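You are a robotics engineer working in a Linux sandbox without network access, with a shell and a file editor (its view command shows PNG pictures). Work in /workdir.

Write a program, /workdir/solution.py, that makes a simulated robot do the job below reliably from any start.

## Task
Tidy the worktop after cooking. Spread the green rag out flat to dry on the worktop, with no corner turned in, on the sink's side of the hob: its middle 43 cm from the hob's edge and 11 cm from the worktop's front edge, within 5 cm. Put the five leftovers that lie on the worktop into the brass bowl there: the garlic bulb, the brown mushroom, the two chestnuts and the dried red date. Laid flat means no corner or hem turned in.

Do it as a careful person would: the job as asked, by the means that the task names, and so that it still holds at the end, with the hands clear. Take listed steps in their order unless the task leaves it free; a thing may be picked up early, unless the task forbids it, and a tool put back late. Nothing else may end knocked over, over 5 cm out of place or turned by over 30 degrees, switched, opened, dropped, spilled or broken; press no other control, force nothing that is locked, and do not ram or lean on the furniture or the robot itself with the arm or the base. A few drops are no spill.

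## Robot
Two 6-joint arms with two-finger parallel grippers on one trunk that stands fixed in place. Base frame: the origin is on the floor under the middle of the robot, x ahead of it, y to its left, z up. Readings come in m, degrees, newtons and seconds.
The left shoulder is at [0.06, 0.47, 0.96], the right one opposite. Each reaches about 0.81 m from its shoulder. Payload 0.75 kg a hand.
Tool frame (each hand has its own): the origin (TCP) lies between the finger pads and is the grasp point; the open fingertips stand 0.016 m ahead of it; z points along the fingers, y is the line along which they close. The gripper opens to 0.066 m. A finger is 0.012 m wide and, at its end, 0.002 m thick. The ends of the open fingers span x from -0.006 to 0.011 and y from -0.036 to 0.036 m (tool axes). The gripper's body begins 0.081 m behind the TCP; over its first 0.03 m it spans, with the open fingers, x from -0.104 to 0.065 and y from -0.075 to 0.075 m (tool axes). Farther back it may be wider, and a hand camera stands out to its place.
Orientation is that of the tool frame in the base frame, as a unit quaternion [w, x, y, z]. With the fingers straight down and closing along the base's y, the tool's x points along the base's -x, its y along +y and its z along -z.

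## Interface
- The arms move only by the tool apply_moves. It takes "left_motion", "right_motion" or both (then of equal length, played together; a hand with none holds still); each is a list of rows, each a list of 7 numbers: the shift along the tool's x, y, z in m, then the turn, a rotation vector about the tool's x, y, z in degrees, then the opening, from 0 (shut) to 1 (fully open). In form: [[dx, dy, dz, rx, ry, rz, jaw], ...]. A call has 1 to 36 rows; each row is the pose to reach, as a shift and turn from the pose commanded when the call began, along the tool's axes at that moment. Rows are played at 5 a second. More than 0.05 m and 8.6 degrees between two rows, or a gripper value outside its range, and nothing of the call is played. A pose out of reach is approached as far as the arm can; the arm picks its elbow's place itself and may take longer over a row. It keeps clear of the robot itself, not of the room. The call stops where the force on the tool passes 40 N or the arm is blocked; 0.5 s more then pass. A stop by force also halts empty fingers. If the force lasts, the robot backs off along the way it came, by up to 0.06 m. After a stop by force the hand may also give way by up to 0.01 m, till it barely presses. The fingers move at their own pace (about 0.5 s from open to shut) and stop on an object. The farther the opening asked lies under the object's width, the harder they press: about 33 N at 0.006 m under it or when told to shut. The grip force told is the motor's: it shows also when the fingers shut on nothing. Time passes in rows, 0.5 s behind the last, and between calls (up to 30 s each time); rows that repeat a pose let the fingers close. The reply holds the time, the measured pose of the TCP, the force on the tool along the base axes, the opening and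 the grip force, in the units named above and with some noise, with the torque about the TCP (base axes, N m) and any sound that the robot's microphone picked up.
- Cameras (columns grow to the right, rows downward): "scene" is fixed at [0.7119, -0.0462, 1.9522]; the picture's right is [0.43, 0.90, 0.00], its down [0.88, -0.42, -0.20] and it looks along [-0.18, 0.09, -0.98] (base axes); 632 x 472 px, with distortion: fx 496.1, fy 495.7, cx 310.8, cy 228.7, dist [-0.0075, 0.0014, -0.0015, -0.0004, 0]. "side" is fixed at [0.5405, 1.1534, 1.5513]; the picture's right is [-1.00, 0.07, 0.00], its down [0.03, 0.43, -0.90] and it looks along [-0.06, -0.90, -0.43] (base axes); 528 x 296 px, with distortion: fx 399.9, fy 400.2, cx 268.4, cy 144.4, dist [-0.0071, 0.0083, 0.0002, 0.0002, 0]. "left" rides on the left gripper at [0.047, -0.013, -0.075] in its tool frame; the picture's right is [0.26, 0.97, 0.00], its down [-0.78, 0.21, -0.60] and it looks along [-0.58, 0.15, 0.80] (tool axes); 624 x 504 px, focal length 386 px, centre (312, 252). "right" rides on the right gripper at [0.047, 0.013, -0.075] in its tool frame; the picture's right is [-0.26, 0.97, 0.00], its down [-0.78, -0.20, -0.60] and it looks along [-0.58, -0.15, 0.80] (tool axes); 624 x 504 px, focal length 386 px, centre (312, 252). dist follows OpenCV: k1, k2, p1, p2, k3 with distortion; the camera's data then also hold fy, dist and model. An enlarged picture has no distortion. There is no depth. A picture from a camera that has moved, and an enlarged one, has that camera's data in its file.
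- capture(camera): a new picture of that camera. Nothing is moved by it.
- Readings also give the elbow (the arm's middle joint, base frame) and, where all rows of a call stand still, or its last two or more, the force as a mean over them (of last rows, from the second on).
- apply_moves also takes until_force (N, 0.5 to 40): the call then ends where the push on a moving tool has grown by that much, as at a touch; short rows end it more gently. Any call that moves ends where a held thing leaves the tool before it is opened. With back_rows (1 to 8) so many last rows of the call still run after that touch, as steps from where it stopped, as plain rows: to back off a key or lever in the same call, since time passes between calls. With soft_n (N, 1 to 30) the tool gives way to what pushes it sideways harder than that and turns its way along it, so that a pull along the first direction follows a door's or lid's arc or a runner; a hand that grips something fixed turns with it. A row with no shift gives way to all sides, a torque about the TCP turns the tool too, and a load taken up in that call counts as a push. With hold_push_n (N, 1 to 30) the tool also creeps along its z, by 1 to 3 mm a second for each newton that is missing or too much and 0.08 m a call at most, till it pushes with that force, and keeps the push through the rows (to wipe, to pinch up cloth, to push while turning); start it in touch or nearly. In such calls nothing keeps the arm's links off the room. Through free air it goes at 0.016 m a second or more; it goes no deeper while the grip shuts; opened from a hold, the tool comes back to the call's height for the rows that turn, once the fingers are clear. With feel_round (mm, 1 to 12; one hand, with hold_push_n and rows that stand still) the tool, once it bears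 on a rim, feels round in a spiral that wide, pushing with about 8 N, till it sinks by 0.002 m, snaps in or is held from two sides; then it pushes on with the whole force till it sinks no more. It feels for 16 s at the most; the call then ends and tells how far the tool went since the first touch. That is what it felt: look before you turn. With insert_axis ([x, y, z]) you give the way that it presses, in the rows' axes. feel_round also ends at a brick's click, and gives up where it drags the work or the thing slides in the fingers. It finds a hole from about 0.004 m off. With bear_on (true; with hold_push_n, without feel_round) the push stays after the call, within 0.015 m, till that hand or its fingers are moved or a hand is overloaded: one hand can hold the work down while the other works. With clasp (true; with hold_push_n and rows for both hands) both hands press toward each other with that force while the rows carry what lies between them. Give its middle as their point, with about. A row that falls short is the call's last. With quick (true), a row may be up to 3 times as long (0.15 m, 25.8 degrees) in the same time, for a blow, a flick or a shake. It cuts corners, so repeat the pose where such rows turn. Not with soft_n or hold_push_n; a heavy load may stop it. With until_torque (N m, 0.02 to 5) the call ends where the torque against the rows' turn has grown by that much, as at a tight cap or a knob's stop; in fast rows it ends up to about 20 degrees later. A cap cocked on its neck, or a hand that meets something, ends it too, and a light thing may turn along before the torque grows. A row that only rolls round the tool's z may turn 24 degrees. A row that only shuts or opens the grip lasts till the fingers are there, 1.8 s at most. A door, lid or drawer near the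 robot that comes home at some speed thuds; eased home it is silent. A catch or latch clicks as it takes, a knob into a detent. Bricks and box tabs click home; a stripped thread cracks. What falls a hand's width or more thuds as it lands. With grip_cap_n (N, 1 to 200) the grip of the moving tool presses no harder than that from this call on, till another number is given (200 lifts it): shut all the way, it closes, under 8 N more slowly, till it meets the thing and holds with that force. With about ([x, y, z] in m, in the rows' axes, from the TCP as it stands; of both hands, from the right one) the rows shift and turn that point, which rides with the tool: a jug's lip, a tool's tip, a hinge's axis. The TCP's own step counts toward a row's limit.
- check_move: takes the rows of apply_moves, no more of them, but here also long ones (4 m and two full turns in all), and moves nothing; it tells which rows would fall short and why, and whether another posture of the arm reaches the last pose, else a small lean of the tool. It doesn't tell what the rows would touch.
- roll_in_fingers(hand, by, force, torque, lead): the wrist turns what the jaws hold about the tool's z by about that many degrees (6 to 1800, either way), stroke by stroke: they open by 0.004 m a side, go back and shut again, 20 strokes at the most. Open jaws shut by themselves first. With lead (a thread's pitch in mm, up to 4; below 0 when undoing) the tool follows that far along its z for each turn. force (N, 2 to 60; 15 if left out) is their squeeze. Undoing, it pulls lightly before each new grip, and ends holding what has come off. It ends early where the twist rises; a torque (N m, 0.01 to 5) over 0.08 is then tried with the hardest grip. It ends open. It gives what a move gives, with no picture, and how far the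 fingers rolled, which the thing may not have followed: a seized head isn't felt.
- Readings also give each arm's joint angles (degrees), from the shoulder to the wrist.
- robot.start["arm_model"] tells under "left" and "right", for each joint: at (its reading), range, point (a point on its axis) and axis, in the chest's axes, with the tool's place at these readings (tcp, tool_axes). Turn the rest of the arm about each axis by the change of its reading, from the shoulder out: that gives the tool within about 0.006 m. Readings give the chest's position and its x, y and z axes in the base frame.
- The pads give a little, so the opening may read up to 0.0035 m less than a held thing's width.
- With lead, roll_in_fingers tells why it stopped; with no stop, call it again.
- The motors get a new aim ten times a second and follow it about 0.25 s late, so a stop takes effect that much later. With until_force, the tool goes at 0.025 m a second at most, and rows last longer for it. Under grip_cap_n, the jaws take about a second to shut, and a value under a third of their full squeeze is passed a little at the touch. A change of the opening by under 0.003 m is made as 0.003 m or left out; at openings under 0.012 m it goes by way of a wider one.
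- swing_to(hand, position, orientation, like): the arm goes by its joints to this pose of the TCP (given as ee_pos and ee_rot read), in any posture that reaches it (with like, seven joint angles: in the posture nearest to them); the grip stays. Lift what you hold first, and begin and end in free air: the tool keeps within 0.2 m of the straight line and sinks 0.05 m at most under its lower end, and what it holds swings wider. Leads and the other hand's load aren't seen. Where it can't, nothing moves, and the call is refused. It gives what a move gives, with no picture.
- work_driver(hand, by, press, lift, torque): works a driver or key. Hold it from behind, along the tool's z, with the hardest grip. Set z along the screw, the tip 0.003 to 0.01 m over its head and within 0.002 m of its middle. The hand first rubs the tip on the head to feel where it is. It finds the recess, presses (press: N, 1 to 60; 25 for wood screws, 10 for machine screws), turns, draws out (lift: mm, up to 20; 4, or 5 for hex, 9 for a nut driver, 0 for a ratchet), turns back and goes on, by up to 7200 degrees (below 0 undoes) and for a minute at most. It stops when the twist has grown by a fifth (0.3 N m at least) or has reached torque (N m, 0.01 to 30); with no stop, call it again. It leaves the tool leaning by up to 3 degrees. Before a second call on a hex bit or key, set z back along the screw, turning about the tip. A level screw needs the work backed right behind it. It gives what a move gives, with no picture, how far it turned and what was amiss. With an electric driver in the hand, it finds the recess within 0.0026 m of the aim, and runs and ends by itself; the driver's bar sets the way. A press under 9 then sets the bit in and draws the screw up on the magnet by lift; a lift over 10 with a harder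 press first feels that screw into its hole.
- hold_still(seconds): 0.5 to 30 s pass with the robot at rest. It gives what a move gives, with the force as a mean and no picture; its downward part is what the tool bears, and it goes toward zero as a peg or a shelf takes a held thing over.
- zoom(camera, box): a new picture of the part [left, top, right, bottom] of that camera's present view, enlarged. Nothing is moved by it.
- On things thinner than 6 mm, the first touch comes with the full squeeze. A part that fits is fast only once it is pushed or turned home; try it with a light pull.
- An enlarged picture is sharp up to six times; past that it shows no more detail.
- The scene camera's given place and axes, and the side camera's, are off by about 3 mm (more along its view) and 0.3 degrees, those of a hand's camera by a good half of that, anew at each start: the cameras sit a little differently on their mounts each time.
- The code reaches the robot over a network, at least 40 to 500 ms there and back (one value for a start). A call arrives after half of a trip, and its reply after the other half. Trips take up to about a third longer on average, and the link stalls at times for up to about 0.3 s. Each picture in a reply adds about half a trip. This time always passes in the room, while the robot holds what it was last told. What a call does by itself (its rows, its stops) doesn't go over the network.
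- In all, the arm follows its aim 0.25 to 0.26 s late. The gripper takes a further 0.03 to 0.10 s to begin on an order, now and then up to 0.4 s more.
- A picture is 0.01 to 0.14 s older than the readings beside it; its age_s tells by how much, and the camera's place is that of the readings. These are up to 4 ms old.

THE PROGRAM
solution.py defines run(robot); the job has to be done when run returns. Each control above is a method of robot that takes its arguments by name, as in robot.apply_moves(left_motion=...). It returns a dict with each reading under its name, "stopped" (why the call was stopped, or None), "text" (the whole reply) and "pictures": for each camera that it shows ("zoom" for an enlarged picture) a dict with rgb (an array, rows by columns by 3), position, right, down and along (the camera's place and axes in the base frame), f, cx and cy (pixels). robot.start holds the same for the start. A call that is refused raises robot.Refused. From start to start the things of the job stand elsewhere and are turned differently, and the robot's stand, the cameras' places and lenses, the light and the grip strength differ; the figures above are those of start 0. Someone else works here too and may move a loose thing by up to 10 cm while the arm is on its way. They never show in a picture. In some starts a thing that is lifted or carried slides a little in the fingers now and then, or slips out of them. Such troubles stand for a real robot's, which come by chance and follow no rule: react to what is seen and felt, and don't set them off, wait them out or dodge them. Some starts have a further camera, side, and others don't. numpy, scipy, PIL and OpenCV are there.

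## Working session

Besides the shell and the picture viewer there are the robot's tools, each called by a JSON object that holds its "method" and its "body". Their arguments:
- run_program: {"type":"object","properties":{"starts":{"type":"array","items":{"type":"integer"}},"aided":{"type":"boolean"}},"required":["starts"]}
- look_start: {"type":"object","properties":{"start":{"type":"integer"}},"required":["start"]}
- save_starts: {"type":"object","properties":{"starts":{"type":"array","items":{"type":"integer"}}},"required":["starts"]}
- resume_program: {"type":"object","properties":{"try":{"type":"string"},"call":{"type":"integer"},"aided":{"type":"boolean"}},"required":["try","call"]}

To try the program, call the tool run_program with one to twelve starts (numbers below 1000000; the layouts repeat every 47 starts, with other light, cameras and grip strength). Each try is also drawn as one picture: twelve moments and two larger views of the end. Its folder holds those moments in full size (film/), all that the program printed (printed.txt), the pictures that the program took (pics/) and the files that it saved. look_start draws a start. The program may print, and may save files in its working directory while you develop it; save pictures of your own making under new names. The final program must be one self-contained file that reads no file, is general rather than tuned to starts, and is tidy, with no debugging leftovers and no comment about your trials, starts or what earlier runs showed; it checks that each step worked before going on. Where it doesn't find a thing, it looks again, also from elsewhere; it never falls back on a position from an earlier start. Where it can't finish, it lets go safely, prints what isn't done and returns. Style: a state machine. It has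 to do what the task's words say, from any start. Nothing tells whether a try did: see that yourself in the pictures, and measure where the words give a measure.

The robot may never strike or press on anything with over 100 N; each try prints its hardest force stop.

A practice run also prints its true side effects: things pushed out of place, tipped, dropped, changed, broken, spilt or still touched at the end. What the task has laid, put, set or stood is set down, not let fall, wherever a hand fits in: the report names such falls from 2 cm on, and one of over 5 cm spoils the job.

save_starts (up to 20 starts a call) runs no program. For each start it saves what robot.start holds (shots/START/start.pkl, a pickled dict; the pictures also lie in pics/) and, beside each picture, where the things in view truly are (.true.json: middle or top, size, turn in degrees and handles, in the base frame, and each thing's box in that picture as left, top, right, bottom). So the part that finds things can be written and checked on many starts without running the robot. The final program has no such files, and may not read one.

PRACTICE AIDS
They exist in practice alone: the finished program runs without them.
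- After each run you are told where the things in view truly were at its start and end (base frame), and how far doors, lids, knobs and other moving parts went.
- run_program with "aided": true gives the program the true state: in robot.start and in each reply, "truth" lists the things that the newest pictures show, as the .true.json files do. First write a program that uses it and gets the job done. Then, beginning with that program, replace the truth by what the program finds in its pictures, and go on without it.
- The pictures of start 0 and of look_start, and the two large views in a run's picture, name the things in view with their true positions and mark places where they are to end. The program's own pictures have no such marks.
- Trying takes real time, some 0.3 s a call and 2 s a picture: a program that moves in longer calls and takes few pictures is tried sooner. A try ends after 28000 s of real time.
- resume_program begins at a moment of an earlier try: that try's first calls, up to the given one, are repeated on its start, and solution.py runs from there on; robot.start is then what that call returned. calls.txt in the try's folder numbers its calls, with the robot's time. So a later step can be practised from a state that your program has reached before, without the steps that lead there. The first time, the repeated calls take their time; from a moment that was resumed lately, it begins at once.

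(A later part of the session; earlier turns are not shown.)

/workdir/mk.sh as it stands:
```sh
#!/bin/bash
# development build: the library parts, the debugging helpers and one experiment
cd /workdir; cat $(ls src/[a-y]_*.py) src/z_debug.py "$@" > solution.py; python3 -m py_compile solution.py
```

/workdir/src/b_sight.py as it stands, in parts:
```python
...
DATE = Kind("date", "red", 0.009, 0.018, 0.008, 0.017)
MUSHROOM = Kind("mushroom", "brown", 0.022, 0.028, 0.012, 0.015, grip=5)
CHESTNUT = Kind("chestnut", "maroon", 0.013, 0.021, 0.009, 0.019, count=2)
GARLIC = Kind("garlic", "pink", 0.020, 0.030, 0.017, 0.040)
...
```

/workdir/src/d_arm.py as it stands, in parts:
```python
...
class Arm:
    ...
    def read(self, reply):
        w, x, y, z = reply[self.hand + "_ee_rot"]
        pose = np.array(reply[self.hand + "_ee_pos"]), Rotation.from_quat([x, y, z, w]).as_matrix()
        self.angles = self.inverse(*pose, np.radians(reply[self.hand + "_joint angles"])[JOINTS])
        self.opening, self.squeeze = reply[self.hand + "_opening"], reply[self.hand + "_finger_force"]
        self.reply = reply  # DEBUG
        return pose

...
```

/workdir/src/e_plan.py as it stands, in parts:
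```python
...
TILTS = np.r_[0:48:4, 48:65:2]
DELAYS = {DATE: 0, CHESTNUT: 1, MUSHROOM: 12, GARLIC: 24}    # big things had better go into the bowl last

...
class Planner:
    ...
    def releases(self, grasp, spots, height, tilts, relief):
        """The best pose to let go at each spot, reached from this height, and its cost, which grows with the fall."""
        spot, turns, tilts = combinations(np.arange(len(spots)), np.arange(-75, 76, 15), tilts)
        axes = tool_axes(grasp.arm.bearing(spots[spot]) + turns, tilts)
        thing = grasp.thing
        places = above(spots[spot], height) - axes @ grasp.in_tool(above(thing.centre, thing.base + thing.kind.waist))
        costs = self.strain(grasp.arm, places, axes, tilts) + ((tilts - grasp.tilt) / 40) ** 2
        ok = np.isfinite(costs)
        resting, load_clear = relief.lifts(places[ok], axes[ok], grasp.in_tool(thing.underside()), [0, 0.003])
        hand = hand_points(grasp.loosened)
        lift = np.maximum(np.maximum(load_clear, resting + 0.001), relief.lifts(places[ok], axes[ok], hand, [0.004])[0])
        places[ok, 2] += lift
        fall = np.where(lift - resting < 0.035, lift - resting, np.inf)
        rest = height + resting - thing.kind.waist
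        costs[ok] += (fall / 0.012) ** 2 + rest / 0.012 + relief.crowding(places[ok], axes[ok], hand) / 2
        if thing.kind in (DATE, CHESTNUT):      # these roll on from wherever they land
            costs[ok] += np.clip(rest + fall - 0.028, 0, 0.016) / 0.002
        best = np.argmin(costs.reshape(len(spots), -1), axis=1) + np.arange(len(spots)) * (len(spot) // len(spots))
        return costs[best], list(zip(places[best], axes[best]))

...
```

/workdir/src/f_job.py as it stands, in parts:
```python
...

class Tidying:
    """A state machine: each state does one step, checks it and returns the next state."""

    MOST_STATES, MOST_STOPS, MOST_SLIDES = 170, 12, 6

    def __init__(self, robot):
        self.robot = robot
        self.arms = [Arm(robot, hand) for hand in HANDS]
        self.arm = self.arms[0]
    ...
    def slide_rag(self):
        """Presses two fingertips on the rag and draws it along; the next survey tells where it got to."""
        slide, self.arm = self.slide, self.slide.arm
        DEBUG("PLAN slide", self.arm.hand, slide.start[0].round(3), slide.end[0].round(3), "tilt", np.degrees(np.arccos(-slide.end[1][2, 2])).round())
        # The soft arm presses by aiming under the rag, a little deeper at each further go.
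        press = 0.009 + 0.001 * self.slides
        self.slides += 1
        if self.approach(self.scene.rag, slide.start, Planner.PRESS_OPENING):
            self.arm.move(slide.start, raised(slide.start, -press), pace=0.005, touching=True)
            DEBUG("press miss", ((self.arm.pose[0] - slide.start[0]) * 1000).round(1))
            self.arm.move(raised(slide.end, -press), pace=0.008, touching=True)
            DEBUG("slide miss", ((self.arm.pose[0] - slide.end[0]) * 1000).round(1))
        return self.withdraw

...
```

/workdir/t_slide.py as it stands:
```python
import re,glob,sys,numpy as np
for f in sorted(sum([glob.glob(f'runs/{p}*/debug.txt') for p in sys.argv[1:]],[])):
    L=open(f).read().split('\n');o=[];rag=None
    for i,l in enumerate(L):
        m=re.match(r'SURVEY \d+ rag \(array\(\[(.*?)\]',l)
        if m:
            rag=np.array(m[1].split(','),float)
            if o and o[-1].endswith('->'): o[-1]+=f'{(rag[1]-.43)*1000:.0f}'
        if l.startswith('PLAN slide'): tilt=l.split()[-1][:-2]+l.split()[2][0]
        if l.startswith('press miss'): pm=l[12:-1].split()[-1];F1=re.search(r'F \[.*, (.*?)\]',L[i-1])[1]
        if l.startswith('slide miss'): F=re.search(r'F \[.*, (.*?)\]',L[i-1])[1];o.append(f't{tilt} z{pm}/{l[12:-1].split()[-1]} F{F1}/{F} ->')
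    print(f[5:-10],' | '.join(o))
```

```bash
cd /workdir; ls shots | sort -n | tr '\n' ' '; python3 - <<'E'
import re
p='src/e_plan.py';s=open(p).read()
s=s.replace("DELAYS = {DATE: 0, CHESTNUT: 1, MUSHROOM: 12, GARLIC: 24}    # big things had better go into the bowl last",
"DELAYS = {DATE: 0, CHESTNUT: 1, MUSHROOM: 25, GARLIC: 70}   # big things had better go into the bowl last\nHIGH = {DATE: 0.028, CHESTNUT: 0.028, MUSHROOM: 0.036, GARLIC: 0.045}   # let go higher up, a thing may tumble")
s=s.replace("""        if thing.kind in (DATE, CHESTNUT):      # these roll on from wherever they land
            costs[ok] += np.clip(rest + fall - 0.028, 0, 0.016) / 0.002
""","""        costs[ok] += np.clip(rest + fall - HIGH[thing.kind], 0, 0.016) / 0.002
""")
open(p,'w').write(s)
E
./mk.sh; cat lib.py; (timeout 500 python3 t_plan.py $(seq 0 2 46) > /tmp/p0.txt 2>&1 & timeout 500 python3 t_plan.py $(seq 1 2 45) > /tmp/p1.txt 2>&1; wait); cat /tmp/p0.txt /tmp/p1.txt | sort -n | cut -c1-330
```

```text
0 1 2 3 4 5 6 7 8 9 10 11 12 13 14 15 16 17 18 19 20 21 22 23 24 25 26 27 28 29 30 31 32 33 34 35 36 37 38 39 40 41 42 43 44 45 46 47 48 49 50 51 60 61 1000 2001 30002 400003 777777 999999 import glob
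exec(''.join(open(f).read() for f in sorted(glob.glob('/workdir/src/[a-y]_*.py')))+open('/workdir/src/z_debug.py').read())
0 [0.01 0.01] 9s m:lw t36 s55 c9 @[ 32 338] | rag t36 press[ -3 -30] sh[0 0] | d:rB t0 s-2 c3 h10 | c:rB t44 s63 c6 h24 | c:rB t54 s81 c11 h31 | m:rB t36 s63 c5 h25 | g:rB t20 s53 c5 h43
1 [-0.  0.] 8s m:lw t36 s58 c9 @[ 32 330] | rag t32 press[ -4 -30] sh[0 0] | d:rB t0 s-15 c3 h11 | c:rB t44 s57 c6 h25 | c:rB t54 s74 c11 h28 | m:rB t40 s57 c5 h28 | g:rB t12 s66 c5 h40
2 [ 0.01 -0.1 ] 4s m:rw t40 s74 c8 @[ 56 114] | rag t44 press[-10   1] sh[0 0] | d:rB t4 s-49 c3 h10 | c:rB t24 s51 c4 h25 | c:rB t36 s50 c5 h24 | m:rB t12 s-18 c4 h34 | g:rB t8 s56 c4 h38
3 [-0. -0.] 10s m:lw t48 s63 c10 @[ 32 330] | rag t36 press[ -3 -30] sh[0 0] | d:rB t0 s-13 c3 h11 | c:rB t40 s62 c5 h25 | c:rB t52 s72 c9 h27 | m:rB t40 s55 c5 h28 | g:rB t12 s47 c4 h39
4 [ 0.   -0.04] 9s m:rw t48 s61 c8 @[56 90] | rag t40 press[-12 -19] sh[0 0] | d:rB t4 s-38 c3 h10 | c:rB t32 s61 c5 h25 | c:rB t48 s54 c7 h23 | m:rB t0 s29 c4 h34 | g:rB t8 s48 c4 h41
5 [ 0. -0.] 11s m:rw t40 s62 c7 @[64 98] | rag t36 press[ -4 -30] sh[0 0] | d:rB t0 s-9 c3 h10 | c:rB t44 s58 c5 h24 | c:rB t54 s76 c10 h28 | m:rB t0 s55 c4 h34 | g:rB t16 s54 c4 h41
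6 [-0.  0.] 7s m:lw t48 s75 c11 @[ 32 330] | rag t32 press[ -4 -30] sh[0 0] | d:rB t0 s-14 c3 h11 | c:rB t44 s53 c6 h24 | c:rB t54 s71 c10 h28 | m:rB t40 s58 c5 h27 | g:rB t12 s37 c5 h39
7 [0.   0.01] 9s m:lw t32 s62 c9 @[ 32 338] | rag t36 press[ -3 -30] sh[0 0] | d:rB t0 s-4 c3 h10 | c:rB t44 s62 c7 h24 | c:rB t54 s79 c9 h27 | m:rB t40 s62 c6 h33 | g:rB t8 s54 c5 h41
8 [-0.  0.] 11s m:lw t48 s60 c10 @[ 32 338] | rag t32 press[ -3 -30] sh[0 0] | d:rB t0 s-11 c3 h11 | c:rB t44 s54 c6 h24 | c:rB t54 s72 c9 h27 | m:rB t40 s53 c5 h31 | g:rB t12 s60 c5 h39
9 [ 0.   -0.04] 9s m:rw t50 s79 c10 @[120 146] | rag t40 press[-12 -19] sh[0 0] | d:rB t0 s-25 c3 h10 | c:rB t40 s63 c5 h25 | c:rB t48 s58 c7 h19 | m:rB t16 s51 c4 h32 | g:rB t28 s75 c6 h38
10 [ 0.01 -0.05] 4s m:rw t32 s61 c7 @[136 154] | rag t40 press[-13 -29] sh[0 0] | d:rB t0 s-21 c3 h10 | c:rB t32 s61 c5 h24 | c:rB t48 s54 c6 h27 | m:rB t20 s55 c4 h36 | g:rB t8 s51 c5 h38
11 [ 0. -0.] 8s m:lw t36 s50 c9 @[ 32 330] | rag t36 press[ -4 -30] sh[0 0] | d:rB t0 s-9 c3 h11 | c:rB t44 s57 c6 h24 | c:rB t54 s74 c10 h28 | m:rB t40 s60 c5 h29 | g:rB t12 s59 c5 h42
12 [ 0.01 -0.1 ] 4s m:rw t44 s68 c8 @[160  58] | rag t44 press[0 0] sh[0 0] | d:rB t0 s-33 c3 h10 | c:rB t24 s58 c4 h25 | c:rB t36 s56 c6 h23 | m:rB t16 s55 c4 h34 | g:rB t0 s34 c4 h41
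13 [ 0.05 -0.04] 11s m:lw t48 s55 c11 @[ 32 330] | rag t44 press[-11  -9] sh[0 0] | d:rB t0 s21 c3 h11 | c:rB t44 s56 c6 h24 | c:rB t52 s74 c10 h29 | m:rB t40 s58 c5 h26 | g:rB t28 s-2 c5 h39
14 [ 0.05 -0.05] 11s m:rw t50 s81 c11 @[ 64 114] | rag t44 press[-11  -9] sh[0 0] | d:rB t0 s13 c3 h11 | c:rB t40 s57 c5 h24 | c:rB t50 s68 c8 h28 | m:rB t8 s53 c4 h36 | g:rB t24 s55 c5 h38
15 [ 0.01 -0.04] 6s m:rw t40 s72 c8 @[ 72 106] | rag t40 press[-12 -19] sh[0 0] | d:rB t0 s-18 c3 h10 | c:rB t36 s51 c5 h25 | c:rB t48 s56 c6 h26 | m:rB t0 s56 c4 h34 | g:rB t16 s54 c4 h36
16 [0.01 0.05] 11s m:lw t24 s52 c11 @[ 32 338] | rag t28 press[ -3 -30] sh[0 0] | d:rB t0 s15 c4 h18 | c:rB t52 s79 c9 h24 | c:lB t0 s40 c12 h34 | m:lB t24 s57 c7 h37 | g:rB t40 s58 c6 h44
17 [0.   0.05] 14s m:lw t32 s63 c11 @[ 32 330] | rag t28 press[ -4 -30] sh[0 0] | d:rB t0 s13 c4 h15 | c:rB t54 s73 c9 h25 | c:lB t0 s41 c14 h41 | m:lB t24 s58 c11 h44 | g:rB t8 s50 c8 h48
18 [0.   0.05] 11s m:lw t32 s60 c11 @[ 32 330] | rag t28 press[ -4 -30] sh[0 0] | d:rB t0 s14 c4 h12 | c:rB t54 s75 c9 h24 | c:lB t0 s34 c16 h42 | m:lB t24 s55 c7 h34 | g:rB t16 s48 c11 h53
19 [-0.  0.] 9s m:lw t36 s54 c9 @[ 32 330] | rag t32 press[ -3 -30] sh[0 0] | d:rB t0 s-10 c3 h10 | c:rB t44 s57 c6 h24 | c:rB t54 s74 c10 h26 | m:rB t40 s60 c5 h26 | g:rB t16 s51 c4 h39
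20 [-0.  0.] 9s m:lw t36 s63 c9 @[ 32 330] | rag t32 press[ -4 -30] sh[0 0] | d:rB t0 s-13 c3 h10 | c:rB t40 s66 c6 h25 | c:rB t54 s71 c10 h28 | m:rB t40 s57 c5 h26 | g:rB t0 s45 c4 h41
21 [-0.    0.04] 17s m:lw t24 s46 c10 @[ 32 330] | rag t28 press[ -4 -30] sh[0 0] | d:rB t0 s9 c4 h12 | c:rB t52 s71 c8 h27 | c:lB t0 s40 c15 h42 | m:rB t48 s74 c10 h38 | g:rB t12 s60 c10 h51
22 [-0.   -0.05] 5s m:rw t48 s65 c9 @[168  58] | rag t36 press[-12 -19] sh[0 0] | d:rB t0 s-31 c3 h10 | c:rB t32 s57 c4 h25 | c:rB t44 s60 c7 h20 | m:rB t16 s59 c4 h31 | g:rB t0 s39 c4 h41
23 [-0.  0.] 12s m:lw t36 s65 c9 @[ 32 330] | rag t32 press[ -4 -30] sh[0 0] | d:rB t0 s-15 c3 h11 | c:rB t44 s52 c6 h24 | c:rB t54 s70 c10 h27 | m:rB t40 s59 c5 h26 | g:rB t36 s63 c5 h38
24 [-0.   -0.05] 6s m:rw t36 s61 c7 @[ 64 114] | rag t36 press[-12 -19] sh[0 0] | d:rB t0 s-30 c3 h10 | c:rB t32 s55 c5 h24 | c:rB t44 s58 c6 h19 | m:rB t0 s39 c3 h28 | g:rB t12 s58 c5 h36
25 [ 0.05 -0.  ] 13s m:lw t44 s62 c11 @[ 32 338] | rag t40 press[-12 -19] sh[0 0] | d:rB t0 s37 c4 h15 | c:rB t52 s69 c8 h18 | c:lw t28 s51 c17 @[ 32 426] | c:rB t52 s84 c11 h29 | m:rB t50 s68 c7 h35 | g:rB t40 s67 c6 h44
26 [0.05 0.  ] 13s m:lw t44 s46 c11 @[ 32 330] | rag t40 press[-13 -29] sh[0 0] | d:rB t0 s36 c4 h15 | c:rB t52 s67 c8 h20 | c:lw t28 s49 c17 @[ 32 418] | c:rB t52 s78 c11 h29 | m:rB t48 s67 c7 h36 | g:rB t20 s55 c5 h42
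27 [ 0.   -0.04] 10s m:rw t40 s66 c7 @[ 88 122] | rag t36 press[-12 -19] sh[0 0] | d:rB t0 s-23 c3 h10 | c:rB t36 s52 c5 h25 | c:rB t48 s57 c7 h23 | m:rB t4 s56 c4 h34 | g:rB t24 s55 c5 h41
28 [0. 0.] 11s m:rw t40 s66 c8 @[ 48 114] | rag t36 press[ -4 -30] sh[0 0] | d:rB t0 s-6 c3 h10 | c:rB t48 s53 c6 h25 | c:rB t54 s81 c12 h32 | m:rB t0 s51 c4 h33 | g:rB t8 s52 c5 h45
29 [ 0.05 -0.05] 13s m:rw t40 s78 c9 @[64 74] | rag t40 press[-21  -8] sh[0 0] | d:rB t0 s19 c3 h10 | c:rB t44 s55 c6 h24 | c:rB t52 s68 c9 h29 | m:rB t8 s47 c4 h34 | g:rB t24 s59 c6 h39
30 [0.05 0.  ] 17s m:rw t40 s79 c9 @[ 72 122] | rag t40 press[-13 -29] sh[0 0] | d:rB t0 s32 c4 h16 | c:rB t52 s66 c8 h22 | c:lw t36 s31 c14 @[ 32 362] | c:rB t44 s80 c9 h28 | m:rB t16 s55 c4 h36 | g:rB t36 s59 c8 h43
31 [-0. -0.] 6s m:lw t48 s68 c10 @[ 32 338] | rag t36 press[ -4 -30] sh[0 0] | d:rB t0 s-11 c3 h10 | c:rB t44 s58 c6 h25 | c:rB t54 s75 c10 h28 | m:rB t36 s55 c5 h29
32 [-0.  -0.1] 5s m:rw t40 s56 c7 @[120 114] | rag t44 press[-11  -9] sh[0 0] | d:rB t0 s-41 c3 h9 | c:rB t20 s61 c4 h25 | c:rB t32 s60 c5 h24 | m:rB t8 s48 c4 h35 | g:rB t16 s64 c5 h38
33 [ 0.  -0.1] 4s m:rw t36 s65 c7 @[120 146] | rag t44 press[-11  -9] sh[0 0] | d:rB t0 s-39 c3 h9 | c:rB t24 s53 c4 h25 | c:rB t36 s51 c6 h24 | m:rB t12 s48 c4 h33 | g:rB t0 s17 c4 h39
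34 [ 0.06 -0.05] 9s m:rw t54 s80 c13 @[ 72 114] | rag t48 press[-11  -9] sh[0 0] | d:rB t0 s25 c4 h11 | c:rB t44 s56 c6 h26 | c:rB t52 s72 c9 h29 | m:rB t12 s58 c4 h35 | g:rB t12 s24 c5 h43
35 [-0.    0.01] 8s m:lw t32 s22 c9 @[ 32 330] | rag t32 press[ -3 -30] sh[0 0] | d:rB t0 s-8 c3 h10 | c:rB t44 s62 c6 h24 | c:rB t54 s79 c11 h28 | m:rB t44 s56 c6 h29 | g:rB t16 s6 c5 h39
36 [0.05 0.01] 14s m:lw t44 s59 c11 @[ 32 330] | rag t40 press[-13 -29] sh[0 0] | d:rB t0 s38 c4 h15 | c:rB t54 s68 c8 h25 | c:lw t24 s52 c20 @[ 32 426] | c:rB t54 s81 c14 h28 | m:rB t50 s68 c7 h36 | g:rB t16 s55 c5 h42
37 [0.01 0.  ] 8s m:lw t36 s58 c9 @[ 32 330] | rag t36 press[ -4 -30] sh[0 0] | d:rB t0 s-6 c3 h10 | c:rB t44 s59 c6 h24 | c:rB t54 s76 c10 h29 | m:rB t36 s56 c5 h33 | g:rB t4 s52 c5 h42
38 [-0.   -0.06] 5s m:rw t40 s57 c7 @[ 64 106] | rag t40 press[-12 -19] sh[0 0] | d:rB t0 s-33 c3 h10 | c:rB t32 s51 c5 h25 | c:rB t44 s55 c7 h21 | m:rB t0 s32 c4 h35 | g:rB t8 s56 c4 h40
39 [-0.  0.] 9s m:lw t32 s47 c9 @[ 32 330] | rag t36 press[ -4 -30] sh[0 0] | d:rB t0 s-10 c3 h10 | c:rB t44 s59 c6 h24 | c:rB t54 s74 c10 h30 | m:rB t40 s59 c5 h26 | g:rB t28 s60 c5 h42
40 [0.01 0.06] 8s m:lw t28 s57 c13 @[ 32 330] | rag t28 press[ -3 -30] sh[0 0] | d:rB t0 s23 c4 h16 | c:rB t54 s83 c10 h27 | c:lB t0 s37 c15 h41 | m:lB t24 s52 c6 h32 | g:rB t16 s49 c7 h47
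41 [-0.   -0.05] 5s m:rw t36 s61 c7 @[136 138] | rag t36 press[-12 -19] sh[0 0] | d:rB t0 s-31 c3 h10 | c:rB t32 s56 c4 h25 | c:rB t44 s58 c6 h23 | m:rB t16 s55 c4 h30 | g:rB t0 s43 c4 h38
42 [0.05 0.  ] 12s m:lw t52 s81 c15 @[ 32 330] | rag t40 press[-14 -28] sh[0 0] | d:rB t0 s32 c4 h15 | c:rB t52 s69 c8 h19 | c:lw t28 s45 c16 @[ 32 418] | c:rB t52 s77 c11 h28 | m:rB t48 s66 c7 h35 | g:rB t12 s58 c6 h39
43 [-0.  0.] 8s rag t36 press[ -4 -30] sh[0 0] | d:rB t0 s-13 c3 h10 | c:rB t44 s57 c5 h25 | c:rB t54 s76 c9 h28 | m:rB t44 s69 c9 h36 | g:rB t4 s58 c5 h43
44 [0. 0.] 7s m:lw t32 s39 c9 @[ 32 330] | rag t36 press[ -4 -30] sh[0 0] | d:rB t0 s-8 c3 h10 | c:rB t44 s62 c6 h24 | c:rB t54 s77 c11 h27 | m:rB t40 s62 c5 h27 | g:rB t0 s53 c5 h40
45 [0. 0.] 8s m:lw t32 s44 c9 @[ 32 330] | rag t36 press[ -4 -30] sh[0 0] | d:rB t0 s-7 c3 h10 | c:rB t44 s59 c6 h24 | c:rB t54 s76 c9 h28 | m:rB t40 s54 c5 h28 | g:rB t28 s60 c6 h37
46 [ 0. -0.] 9s m:lw t32 s57 c9 @[ 32 338] | rag t36 press[ -4 -30] sh[0 0] | d:rB t0 s-6 c3 h11 | c:rB t44 s61 c6 h25 | c:rB t54 s78 c9 h27 | m:rB t36 s59 c6 h36 | g:rB t16 s55 c4 h38
```

```bash
cd /workdir; python3 t_slide.py 009 010 011 012 013 014 | cut -c1-260; grep -A12 'PLAN slide' runs/014_start14/debug.txt | grep -v '^   locate' | cut -c1-260 | head -40
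```

```text
009_start1000 t40l z-2.3/-2.6 F10.4/-1.5 ->2
009_start11 t32l z-2.4/-3.5 F10.7/-1.5 ->7
009_start15 t36l z-2.7/-2.8 F11.1/-1.6 ->-1
009_start19 t32l z-2./-1.9 F9.6/0.6 ->0
009_start3 t32l z-3.1/-4.4 F9.3/-0.9 ->2
009_start31 t32l z-3.4/-2.6 F8.6/0.1 ->2
009_start34 t40l z-2.8/-3.2 F10.7/-1.8 ->6
009_start42 t40l z-2.5/-2.9 F12.0/-0.5 ->0
009_start43 t32l z0.3/0.3 F11.4/4.2 ->-3
009_start49 t40l z-0.9/-0.6 F11.3/1.2 ->73 | t40r z-1.7/-0.9 F7.9/0.0 ->1
009_start7 t32l z-1.7/-2.9 F13.7/-1.6 ->11
009_start8 t32l z-1.6/1. F9.8/-2.5 ->202 | t32l z-1.7/0.7 F7.7/-1.9 ->196 | t32l z-1.6/1.4 F9.3/-2.3 ->190 | t32l z-1.7/0.8 F8.2/-2.7 ->187 | t32l z-1.5/0.3 F9.8/-2.0 ->180 | t32l z-1.4/1.3 F9.9/-2.1 ->173
010_start148 
010_start149 
010_start157 
010_start158 
010_start160 
010_start172 
010_start177 
010_start181 
010_start183 
010_start184 
011_start149 t36l z-1.8/-2.1 F13.2/-0.5 ->0
012_start148 t36l z-2.6/-3.6 F9.9/1.1 ->0
012_start157 t28l z-0.4/-1.2 F13.0/0.9 ->-2
012_start158 t28l z-0.9/-0.4 F11.8/0.1 ->1
012_start160 t32l z-4.4/-4.5 F7.9/-0.1 ->0
012_start172 t36l z-2.6/-1.9 F11.9/1.6 ->4
012_start177 t40l z-1.9/-1.8 F9.6/1.2 ->29 | t40l z-2.1/-1.7 F9.9/-0.3 ->3
012_start181 t28l z-3.5/-1.9 F9.0/0.0 ->3
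012_start183 t40l z-2.9/-3.2 F11.1/-0.4 ->1
012_start184 t36l z-1.8/-1.9 F11.5/0.8 ->0
013_start235 t32l z-2./-1.3 F11.7/-1.3 ->5
013_start236 t36l z-1.9/-1.8 F10.5/0.7 ->2
013_start237 t40l z-0.8/-0.8 F11.4/0.4 ->53 | t48r z-1.8/-2. F10.9/-3.0 ->-1
013_start238 t32l z-1.7/-1.8 F12.9/-0.6 ->1
013_start239 t36l z-2.4/-3. F10.4/-2.2 ->2
013_start240 t36l z-0./-1.2 F11.7/0.7 ->2
013_start241 t36l z-3.3/-2.7 F9.5/1.4 ->1
013_start244 t36l z-2.7/-3.8 F11.4/-0.9 ->0
013_start248 t40l z-3.6/-3.9 F10.6/1.7 ->23 | t48l z-3.7/-2.9 F6.1/1.7 ->16
013_start249 t40l z-2.8/-2.8 F10.7/-0.7 ->7
013_start260 t40l z-2.9/-2.1 F8.9/-0.2 ->0
013_start261 t40l z-2./-1.9 F10.6/0.5 ->16 | t48l z-1.8/-1.5 F8.9/1.3 ->4
014_start14 t40l z-5.4/-3.7 F9.5/-2.2 ->158 | t44l z-5.4/-4.1 F9.8/-1.2 ->139 | t48l z-6./-5.6 F7.9/0.6 ->56 | t48l z-5.6/-5.3 F7.1/0.4 ->22
014_start25 t40l z-3.7/-2.7 F10.4/0.6 ->40 | t40l z-3.1/-3. F8.1/-0.1 ->28
PLAN slide left [0.582 0.233 0.901] [0.604 0.032 0.901] tilt 40.0
move left 13 t 68.4 miss mm [-1.3 -0.5 -1.4] ways [-1  1 -1  1 -1 -1] travel [-24.2  29.7  -5.7   0.3 -63.5 -18.6] excess [-0.12 -0.03 -0.09  0.06 -0.23 -0.28] J3 95.0 minJ5 29.0 F [-15.7, 6.6, -0.7] jaw 0.0502 0.1
  [44 capture]
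look left [0.5561 0.2417 0.9653] surprise mm [-2.9 -0.5 -1. ] deg [ 0.1 -0.1 -0.1]
still there rag 43 hidden 0 absent 0
move left 8 t 71.0 miss mm [0.2 0.1 0.5] ways [-1  1 -1  1 -1 -1] travel [-0.3  8.  -1.5  0.2 -6.9 -0.7] excess [-0.01  0.05 -0.08  0.14  0.1  -0.28] J3 93.0 minJ5 22.0 F [-15.5, 7.0, 1.7] jaw 0.0502 0.1
move left 6 t 72.8 miss mm [-0.5 -0.2  3.6] ways [-1  1  1  1 -1 -1] travel [-0.   2.1  0.2  1.  -2.4 -1. ] excess [ 0.04  0.51 -0.17 -0.67  0.1   0.54] J3 93.0 minJ5 19.0 F [2.4, -0.8, 9.5] jaw 0.0502 0.0
press miss [-0.5 -0.2 -5.4]
move left 27 t 78.8 miss mm [ 0.1 -0.4  5.3] ways [ 1  1 -1  1  1 -1] travel [ 15.   25.9 -47.8  -3.3  21.9   4.4] excess [-0.08  0.37  0.17  0.18 -0.25 -0.35] J3 46.0 minJ5 20.0 F [-25.7, 23.9, -2.2] jaw 0.0502 0.2
slide miss [ 0.1 -0.4 -3.7]
STATE withdraw
--
PLAN slide left [0.598 0.187 0.901] [0.613 0.034 0.901] tilt 44.0
move left 14 t 89.3 miss mm [-0.6 -0.6  0.3] ways [-1  1 -1  1 -1 -1] travel [-25.3  35.2 -12.5  24.4 -62.9 -52.1] excess [ 0.   -0.01  0.16 -0.19 -0.43  0.11] J3 87.0 minJ5 29.0 F [-17.0, 5.8, -0.8] jaw 0.0502 0.1
  [55 capture]
look left [0.5774 0.2032 0.967 ] surprise mm [-0.1 -0.  -0. ] deg [ 0.1 -0.1  0. ]
still there rag 32 hidden 0 absent 0
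move left 8 t 91.8 miss mm [-0.3 -0.3  1.4] ways [ 1  1 -1  1 -1 -1] travel [ 0.9  7.7 -1.7  3.3 -6.  -3.6] excess [-0.09  0.18  0.01  0.18 -0.17 -0.24] J3 86.0 minJ5 24.0 F [-14.2, 6.4, 2.6] jaw 0.0502 0.1
move left 6 t 93.6 miss mm [ 1.1 -0.6  4.6] ways [ 1  1  1  1 -1 -1] travel [ 0.   2.4 -0.1  4.2 -2.6 -4.1] excess [-0.1   0.52 -0.13 -1.03  0.31  0.7 ] J3 86.0 minJ5 22.0 F [3.8, -0.4, 9.8] jaw 0.0502 0.1
press miss [ 1.2 -0.5 -5.4]
move left 21 t 98.4 miss mm [-0.5 -0.8  5.9] ways [ 1  1 -1 -1  1  1] travel [  9.7  22.4 -42.4  -7.8  21.4   5.9] excess [-0.08  0.67 -0.4  -0.05  0.25 -0.3 ] J3 43.0 minJ5 22.0 F [-30.5, 20.0, -1.2] jaw 0.0502 0.0
slide miss [-0.5 -0.8 -4.1]
STATE withdraw
--
PLAN slide left [0.611 0.17  0.901] [0.623 0.033 0.901] tilt 48.0
move left 14 t 109.2 miss mm [-0.6 -0.5 -0. ] ways [-1  1 -1  1 -1 -1] travel [-25.2  37.6 -14.1  32.8 -65.8 -61.4] excess [-0.17  0.06 -0.01  0.79  0.02 -0.75] J3 86.0 minJ5 27.0 F [-16.8, 6.6, -0.1] jaw 0.0502 0.0
  [66 capture]
look left [0.5893 0.1887 0.9655] surprise mm [ 0.7 -0.1 -0.2] deg [0. 0. 0.]
still there rag 29 hidden 0 absent 0
move left 8 t 111.7 miss mm [-1.  -1.5  1.2] ways [ 1  1 -1  1 -1 -1] travel [ 1.   8.1 -2.8  6.2 -4.8 -6.1] excess [-0.18  0.21 -0.17  0.35  0.18 -0.58] J3 83.0 minJ5 22.0 F [-16.3, 8.0, 3.4] jaw 0.0502 0.2
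move left 6 t 113.5 miss mm [-0.2 -1.   5. ] ways [ 1  1  1  1 -1 -1] travel [ 0.1  2.4 -0.2  4.6 -2.2 -4.7] excess [-0.29  0.71 -0.31 -0.52  0.53  0.06] J3 83.0 minJ5 20.0 F [-1.6, 1.5, 7.9] jaw 0.0502 0.1
press miss [-0.2 -1.  -6. ]
move left 19 t 118.0 miss mm [ 0.3 -0.2  5.4] ways [ 1  1 -1 -1  1  1] travel [  8.5  20.4 -39.  -13.9  19.2  13.3] excess [ 0.    0.3   0.39  0.27 -0.47 -0.65] J3 44.0 minJ5 20.0 F [-26.1, 16.5, 0.6] jaw 0.0502 0.0
slide miss [ 0.2 -0.3 -5.6]
STATE withdraw
--
PLAN slide left [0.611 0.097 0.901] [0.624 0.042 0.901] tilt 48.0
move left 15 t 128.9 miss mm [-0.9 -1.   2.2] ways [-1  1 -1  1 -1 -1] travel [-14.1  43.3 -23.9  -2.9 -67.4 -14.4] excess [-0.05  0.2   0.02 -0.02 -0.1  -0.1 ] J3 76.0 minJ5 25.0 F [-17.7, 11.4, -0.8] jaw 0.0502 0.2
  [77 capture]
look left [0.586  0.1117 0.968 ] surprise mm [0.3 0.2 0.5] deg [-0.  -0.   0.1]
```

```bash
cd /workdir; sed -i 's/press = 0.009 + 0.001 \* self.slides/press = PRESS + 0.001 * self.slides/' src/f_job.py; sed -i 's/^class Tidying:/PRESS = 0.015\n\n\nclass Tidying:/' src/f_job.py; cat > /tmp/exp_slide.py <<'E'
_decide = Tidying.decide
def _d(self):
    return None if self.slides >= 1 else _decide(self)
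Tidying.decide = _d
E
./mk.sh /tmp/exp_slide.py
```

```text
(no output)
```

{"method": "run_program", "body": {"starts": [14,25,237,248], "aided": true}}

```text
start 14: the program ran to its end; ended at 58 s after 36 calls; force stops 0; side effects: none; picture: runs/015_start14/film.png
truly, at the start (base frame, m): green rag middle [0.61, 0.249, 0.881], its own corners [[0.545, 0.309, 0.881], [0.578, 0.166, 0.881], [0.675, 0.19, 0.881], [0.641, 0.331, 0.881]], 100% lying open; worktop top [0.69, -0.15, 0.88], turned -90.0 degrees; dried jujube middle [0.535, -0.325, 0.888], turned -90.0 degrees; brass bowl middle [0.565, -0.164, 0.908], turned -90.0 degrees; garlic bulb middle [0.659, -0.333, 0.898], turned 17.0 degrees; shiitake mushroom middle [0.626, 0.003, 0.897], turned 136.0 degrees; chestnut middle [0.535, 0.025, 0.89], turned -90.0 degrees; chestnut middle [0.535, 0.08, 0.89], turned -90.0 degrees
truly, at the end (base frame, m): green rag middle [0.636, 0.044, 0.881], its own corners [[0.583, 0.115, 0.881], [0.59, -0.033, 0.881], [0.689, -0.027, 0.881], [0.681, 0.119, 0.881]], 100% lying open; worktop top [0.69, -0.15, 0.88], turned -90.0 degrees; dried jujube middle [0.535, -0.325, 0.888], turned -90.0 degrees; brass bowl middle [0.565, -0.164, 0.908], turned -90.0 degrees; garlic bulb middle [0.659, -0.333, 0.898], turned 17.0 degrees; shiitake mushroom middle [0.587, -0.276, 0.897], turned 167.0 degrees; chestnut middle [0.535, 0.025, 0.89], turned -90.0 degrees; chestnut middle [0.535, 0.08, 0.89], turned -90.0 degrees
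truly, parts that move: top kitchen drawer slides from 0 (shut) to 400 (open) mm: 0 at the start, 0 to 0 on the way, 0 at the end; tap lever turns from 0 (shut) to 55 (open) degrees: 0 at the start, 0 to 0 on the way, 0 at the end
Not done: a date still lies on the worktop; a mushroom still lies on the worktop; a chestnut still lies on the worktop; a chestnut still lies on the worktop; a garlic still lies on the worktop.

start 25: the program ran to its end; ended at 54 s after 36 calls; force stops 0; side effects: none; picture: runs/015_start25/film.png
truly, at the start (base frame, m): green rag middle [0.61, 0.299, 0.881], its own corners [[0.545, 0.359, 0.881], [0.578, 0.216, 0.881], [0.675, 0.239, 0.881], [0.641, 0.381, 0.881]], 100% lying open; worktop top [0.69, -0.1, 0.88], turned -90.0 degrees; dried jujube middle [0.535, -0.275, 0.888], turned -90.0 degrees; brass bowl middle [0.565, -0.114, 0.908], turned -90.0 degrees; garlic bulb middle [0.677, -0.192, 0.898], turned 72.0 degrees; shiitake mushroom middle [0.611, 0.052, 0.897], turned 157.0 degrees; chestnut middle [0.535, 0.075, 0.89], turned -90.0 degrees; chestnut middle [0.535, 0.13, 0.89], turned -90.0 degrees
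truly, at the end (base frame, m): green rag middle [0.635, 0.088, 0.881], its own corners [[0.584, 0.161, 0.881], [0.586, 0.013, 0.881], [0.685, 0.016, 0.881], [0.682, 0.162, 0.881]], 100% lying open; worktop top [0.69, -0.1, 0.88], turned -90.0 degrees; dried jujube middle [0.535, -0.275, 0.888], turned -90.0 degrees; brass bowl middle [0.565, -0.114, 0.908], turned -90.0 degrees; garlic bulb middle [0.677, -0.192, 0.898], turned 72.0 degrees; shiitake mushroom middle [0.551, -0.002, 0.897], turned 150.0 degrees; chestnut middle [0.535, 0.075, 0.89], turned -90.0 degrees; chestnut middle [0.535, 0.13, 0.89], turned -90.0 degrees
truly, parts that move: top kitchen drawer slides from 0 (shut) to 400 (open) mm: 0 at the start, 0 to 0 on the way, 0 at the end; tap lever turns from 0 (shut) to 55 (open) degrees: 0 at the start, 0 to 0 on the way, 0 at the end
Not done: a date still lies on the worktop; a mushroom still lies on the worktop; a chestnut still lies on the worktop; a chestnut still lies on the worktop; a garlic still lies on the worktop.

start 237: the program ran to its end; ended at 64 s after 38 calls; force stops 0; side effects: none; picture: runs/015_start237/film.png
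truly, at the start (base frame, m): green rag middle [0.56, 0.199, 0.881], its own corners [[0.495, 0.259, 0.881], [0.528, 0.116, 0.881], [0.625, 0.14, 0.881], [0.591, 0.281, 0.881]], 100% lying open; worktop top [0.64, -0.2, 0.88], turned -90.0 degrees; dried jujube middle [0.485, -0.375, 0.888], turned -90.0 degrees; brass bowl middle [0.515, -0.214, 0.908], turned -90.0 degrees; garlic bulb middle [0.585, -0.322, 0.898], turned 3.0 degrees; shiitake mushroom middle [0.641, -0.094, 0.897], turned -73.0 degrees; chestnut middle [0.485, -0.025, 0.89], turned -90.0 degrees; chestnut middle [0.485, 0.03, 0.89], turned -90.0 degrees
truly, at the end (base frame, m): green rag middle [0.585, -0.005, 0.881], its own corners [[0.54, 0.072, 0.881], [0.531, -0.076, 0.881], [0.63, -0.08, 0.881], [0.638, 0.065, 0.881]], 100% lying open; worktop top [0.64, -0.2, 0.88], turned -90.0 degrees; dried jujube middle [0.485, -0.375, 0.888], turned -90.0 degrees; brass bowl middle [0.515, -0.214, 0.908], turned -90.0 degrees; garlic bulb middle [0.585, -0.322, 0.898], turned 3.0 degrees; shiitake mushroom middle [0.618, -0.39, 0.897], turned -98.0 degrees; chestnut middle [0.485, -0.025, 0.89], turned -90.0 degrees; chestnut middle [0.485, 0.03, 0.89], turned -90.0 degrees
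truly, parts that move: top kitchen drawer slides from 0 (shut) to 400 (open) mm: 0 at the start, 0 to 0 on the way, 0 at the end; tap lever turns from 0 (shut) to 55 (open) degrees: 0 at the start, 0 to 0 on the way, 0 at the end
Not done: a date still lies on the worktop; a mushroom still lies on the worktop; a chestnut still lies on the worktop; a chestnut still lies on the worktop; a garlic still lies on the worktop.

start 248: the program ran to its end; ended at 56 s after 36 calls; force stops 0; side effects: none; picture: runs/015_start248/film.png
truly, at the start (base frame, m): green rag middle [0.61, 0.249, 0.881], its own corners [[0.545, 0.309, 0.881], [0.578, 0.166, 0.881], [0.675, 0.19, 0.881], [0.641, 0.331, 0.881]], 100% lying open; worktop top [0.69, -0.15, 0.88], turned -90.0 degrees; dried jujube middle [0.535, -0.325, 0.888], turned -90.0 degrees; brass bowl middle [0.565, -0.164, 0.908], turned -90.0 degrees; garlic bulb middle [0.593, -0.28, 0.898], turned 96.0 degrees; shiitake mushroom middle [0.609, 0.029, 0.897], turned -45.0 degrees; chestnut middle [0.535, 0.025, 0.89], turned -90.0 degrees; chestnut middle [0.535, 0.08, 0.89], turned -90.0 degrees
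truly, at the end (base frame, m): green rag middle [0.635, 0.041, 0.881], its own corners [[0.583, 0.113, 0.881], [0.587, -0.034, 0.881], [0.686, -0.031, 0.881], [0.681, 0.115, 0.881]], 100% lying open; worktop top [0.69, -0.15, 0.88], turned -90.0 degrees; dried jujube middle [0.535, -0.325, 0.888], turned -90.0 degrees; brass bowl middle [0.565, -0.164, 0.908], turned -90.0 degrees; garlic bulb middle [0.593, -0.28, 0.898], turned 96.0 degrees; shiitake mushroom middle [0.553, -0.055, 0.897], turned -47.0 degrees; chestnut middle [0.535, 0.025, 0.89], turned -90.0 degrees; chestnut middle [0.535, 0.08, 0.89], turned -90.0 degrees
truly, parts that move: top kitchen drawer slides from 0 (shut) to 400 (open) mm: 0 at the start, 0 to 0 on the way, 0 at the end; tap lever turns from 0 (shut) to 55 (open) degrees: 0 at the start, 0 to 0 on the way, 0 at the end
Not done: a date still lies on the worktop; a mushroom still lies on the worktop; a chestnut still lies on the worktop; a chestnut still lies on the worktop; a garlic still lies on the worktop.
```

```bash
cd /workdir; python3 t_slide.py 015; for d in runs/015*; do grep -B1 'press miss\|slide miss' $d/debug.txt | grep '^move' | cut -c1-230; done
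```

```text
015_start14 t40l z-5.5/-6.7 F13.4/-0.5 ->2
015_start237 t40l z-1./-1.8 F15.2/0.9 ->5
015_start248 t40l z-3.7/-4.7 F13.2/1.7 ->4
015_start25 t40l z-3.1/-2.7 F13.1/3.3 ->0
move left 7 t 46.1 miss mm [ 1.1 -1.5  9.5] ways [-1  1  1 -1 -1  1] travel [-0.   2.6  0.  -0.  -3.6 -0.2] excess [ 0.07  1.08  0.   -0.82  0.39  0.86] J3 93.0 minJ5 19.0 F [2.1, -1.9, 13.4] jaw 0.0499 0.0
move left 27 t 52.1 miss mm [ 1.  -0.   8.3] ways [ 1  1 -1  1  1 -1] travel [ 14.7  25.6 -47.2  -2.4  21.9   3.5] excess [ 0.1   0.78 -0.26 -0.29  0.31  0.11] J3 46.0 minJ5 19.0 F [-26.1, 21.8, -0.5] jaw 0.0499 0.2
move left 7 t 50.1 miss mm [ 3.3 -1.1 14.2] ways [-1  1  1 -1 -1  1] travel [-0.1  2.1  0.4 -0.9 -4.5  0.8] excess [ 0.18  1.25 -0.01 -1.47  0.88  1.48] J3 98.0 minJ5 14.0 F [1.3, -2.3, 15.2] jaw 0.05 0.1
move left 28 t 56.4 miss mm [ 1.9 -0.7 13.3] ways [ 1  1 -1  1  1 -1] travel [ 13.8  29.6 -54.9  -0.3  26.3   0.6] excess [ 0.03  0.8   0.51  0.14 -0.25 -0.27] J3 43.0 minJ5 13.0 F [-20.1, 20.5, 0.9] jaw 0.05 0.0
move left 7 t 43.1 miss mm [ 3.2 -1.8 11.4] ways [ 1  1  1  1 -1 -1] travel [ 0.2  2.4  0.2 -0.3 -4.4  0.6] excess [-0.06  0.87  0.11 -1.24  0.67  1.01] J3 95.0 minJ5 17.0 F [2.3, -1.6, 13.2] jaw 0.0507 0.1
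move left 28 t 49.3 miss mm [ 1.6  0.  10.4] ways [ 1  1 -1  1  1 -1] travel [ 15.1  25.7 -47.4  -3.4  22.6   4.4] excess [ 0.11  0.8   0.03 -0.15  0.11  0.11] J3 48.0 minJ5 16.0 F [-23.6, 19.3, 1.7] jaw 0.0496 0.1
move left 7 t 41.9 miss mm [ 1.8 -1.2 11.6] ways [ 1  1  1  1 -1 -1] travel [ 0.2  2.1  0.3  0.5 -4.  -0.4] excess [-0.2   1.14 -0.2  -0.29  0.72 -0.27] J3 94.0 minJ5 21.0 F [1.9, 0.2, 13.1] jaw 0.0502 0.1
move left 28 t 48.0 miss mm [ 3.5 -1.1 12.1] ways [ 1  1 -1  1  1 -1] travel [ 16.6  22.7 -41.7  -6.   19.6   8.2] excess [ 0.03  0.44  1.09  0.3  -0.46 -0.45] J3 52.0 minJ5 21.0 F [-19.9, 14.8, 3.3] jaw 0.0502 0.2
```

```bash
cd /workdir; python3 - <<'E'
p='src/f_job.py';s=open(p).read()
s=s.replace("PRESS = 0.015\n\n\n","").replace("press = PRESS + 0.001","press = 0.015 + 0.001")
open(p,'w').write(s)
E
./mk.sh
```

```text
(no output)
```

{"method": "run_program", "body": {"starts": [291]}}

```text
start 291: the program ran to its end; ended at 187 s after 116 calls; force stops 0; side effects: none; picture: runs/016_start291/film.png
truly, at the start (base frame, m): green rag middle [0.56, 0.249, 0.881], its own corners [[0.495, 0.309, 0.881], [0.528, 0.166, 0.881], [0.625, 0.19, 0.881], [0.591, 0.331, 0.881]], 100% lying open; worktop top [0.64, -0.15, 0.88], turned -90.0 degrees; dried jujube middle [0.485, -0.325, 0.888], turned -90.0 degrees; brass bowl middle [0.515, -0.164, 0.908], turned -90.0 degrees; garlic bulb middle [0.625, -0.182, 0.898], turned -168.0 degrees; shiitake mushroom middle [0.62, -0.011, 0.897], turned 27.0 degrees; chestnut middle [0.485, 0.025, 0.89], turned -90.0 degrees; chestnut middle [0.485, 0.08, 0.89], turned -90.0 degrees
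truly, at the end (base frame, m): green rag middle [0.585, 0.039, 0.881], its own corners [[0.531, 0.11, 0.881], [0.539, -0.038, 0.881], [0.638, -0.031, 0.881], [0.629, 0.115, 0.881]], 100% lying open; worktop top [0.64, -0.15, 0.88], turned -90.0 degrees; dried jujube middle [0.507, -0.177, 0.892], turned -26.0 degrees; brass bowl middle [0.515, -0.164, 0.908], turned -90.0 degrees; garlic bulb middle [0.528, -0.146, 0.923], turned -130.0 degrees; shiitake mushroom middle [0.498, -0.18, 0.919], turned 96.0 degrees; chestnut middle [0.523, -0.155, 0.895], turned -92.0 degrees; chestnut middle [0.543, -0.169, 0.897], turned -84.0 degrees
truly, parts that move: top kitchen drawer slides from 0 (shut) to 400 (open) mm: 0 at the start, 0 to 0 on the way, 0 at the end; tap lever turns from 0 (shut) to 55 (open) degrees: 0 at the start, 0 to 0 on the way, 0 at the end
The rag is laid out and the leftovers are in the bowl.
```

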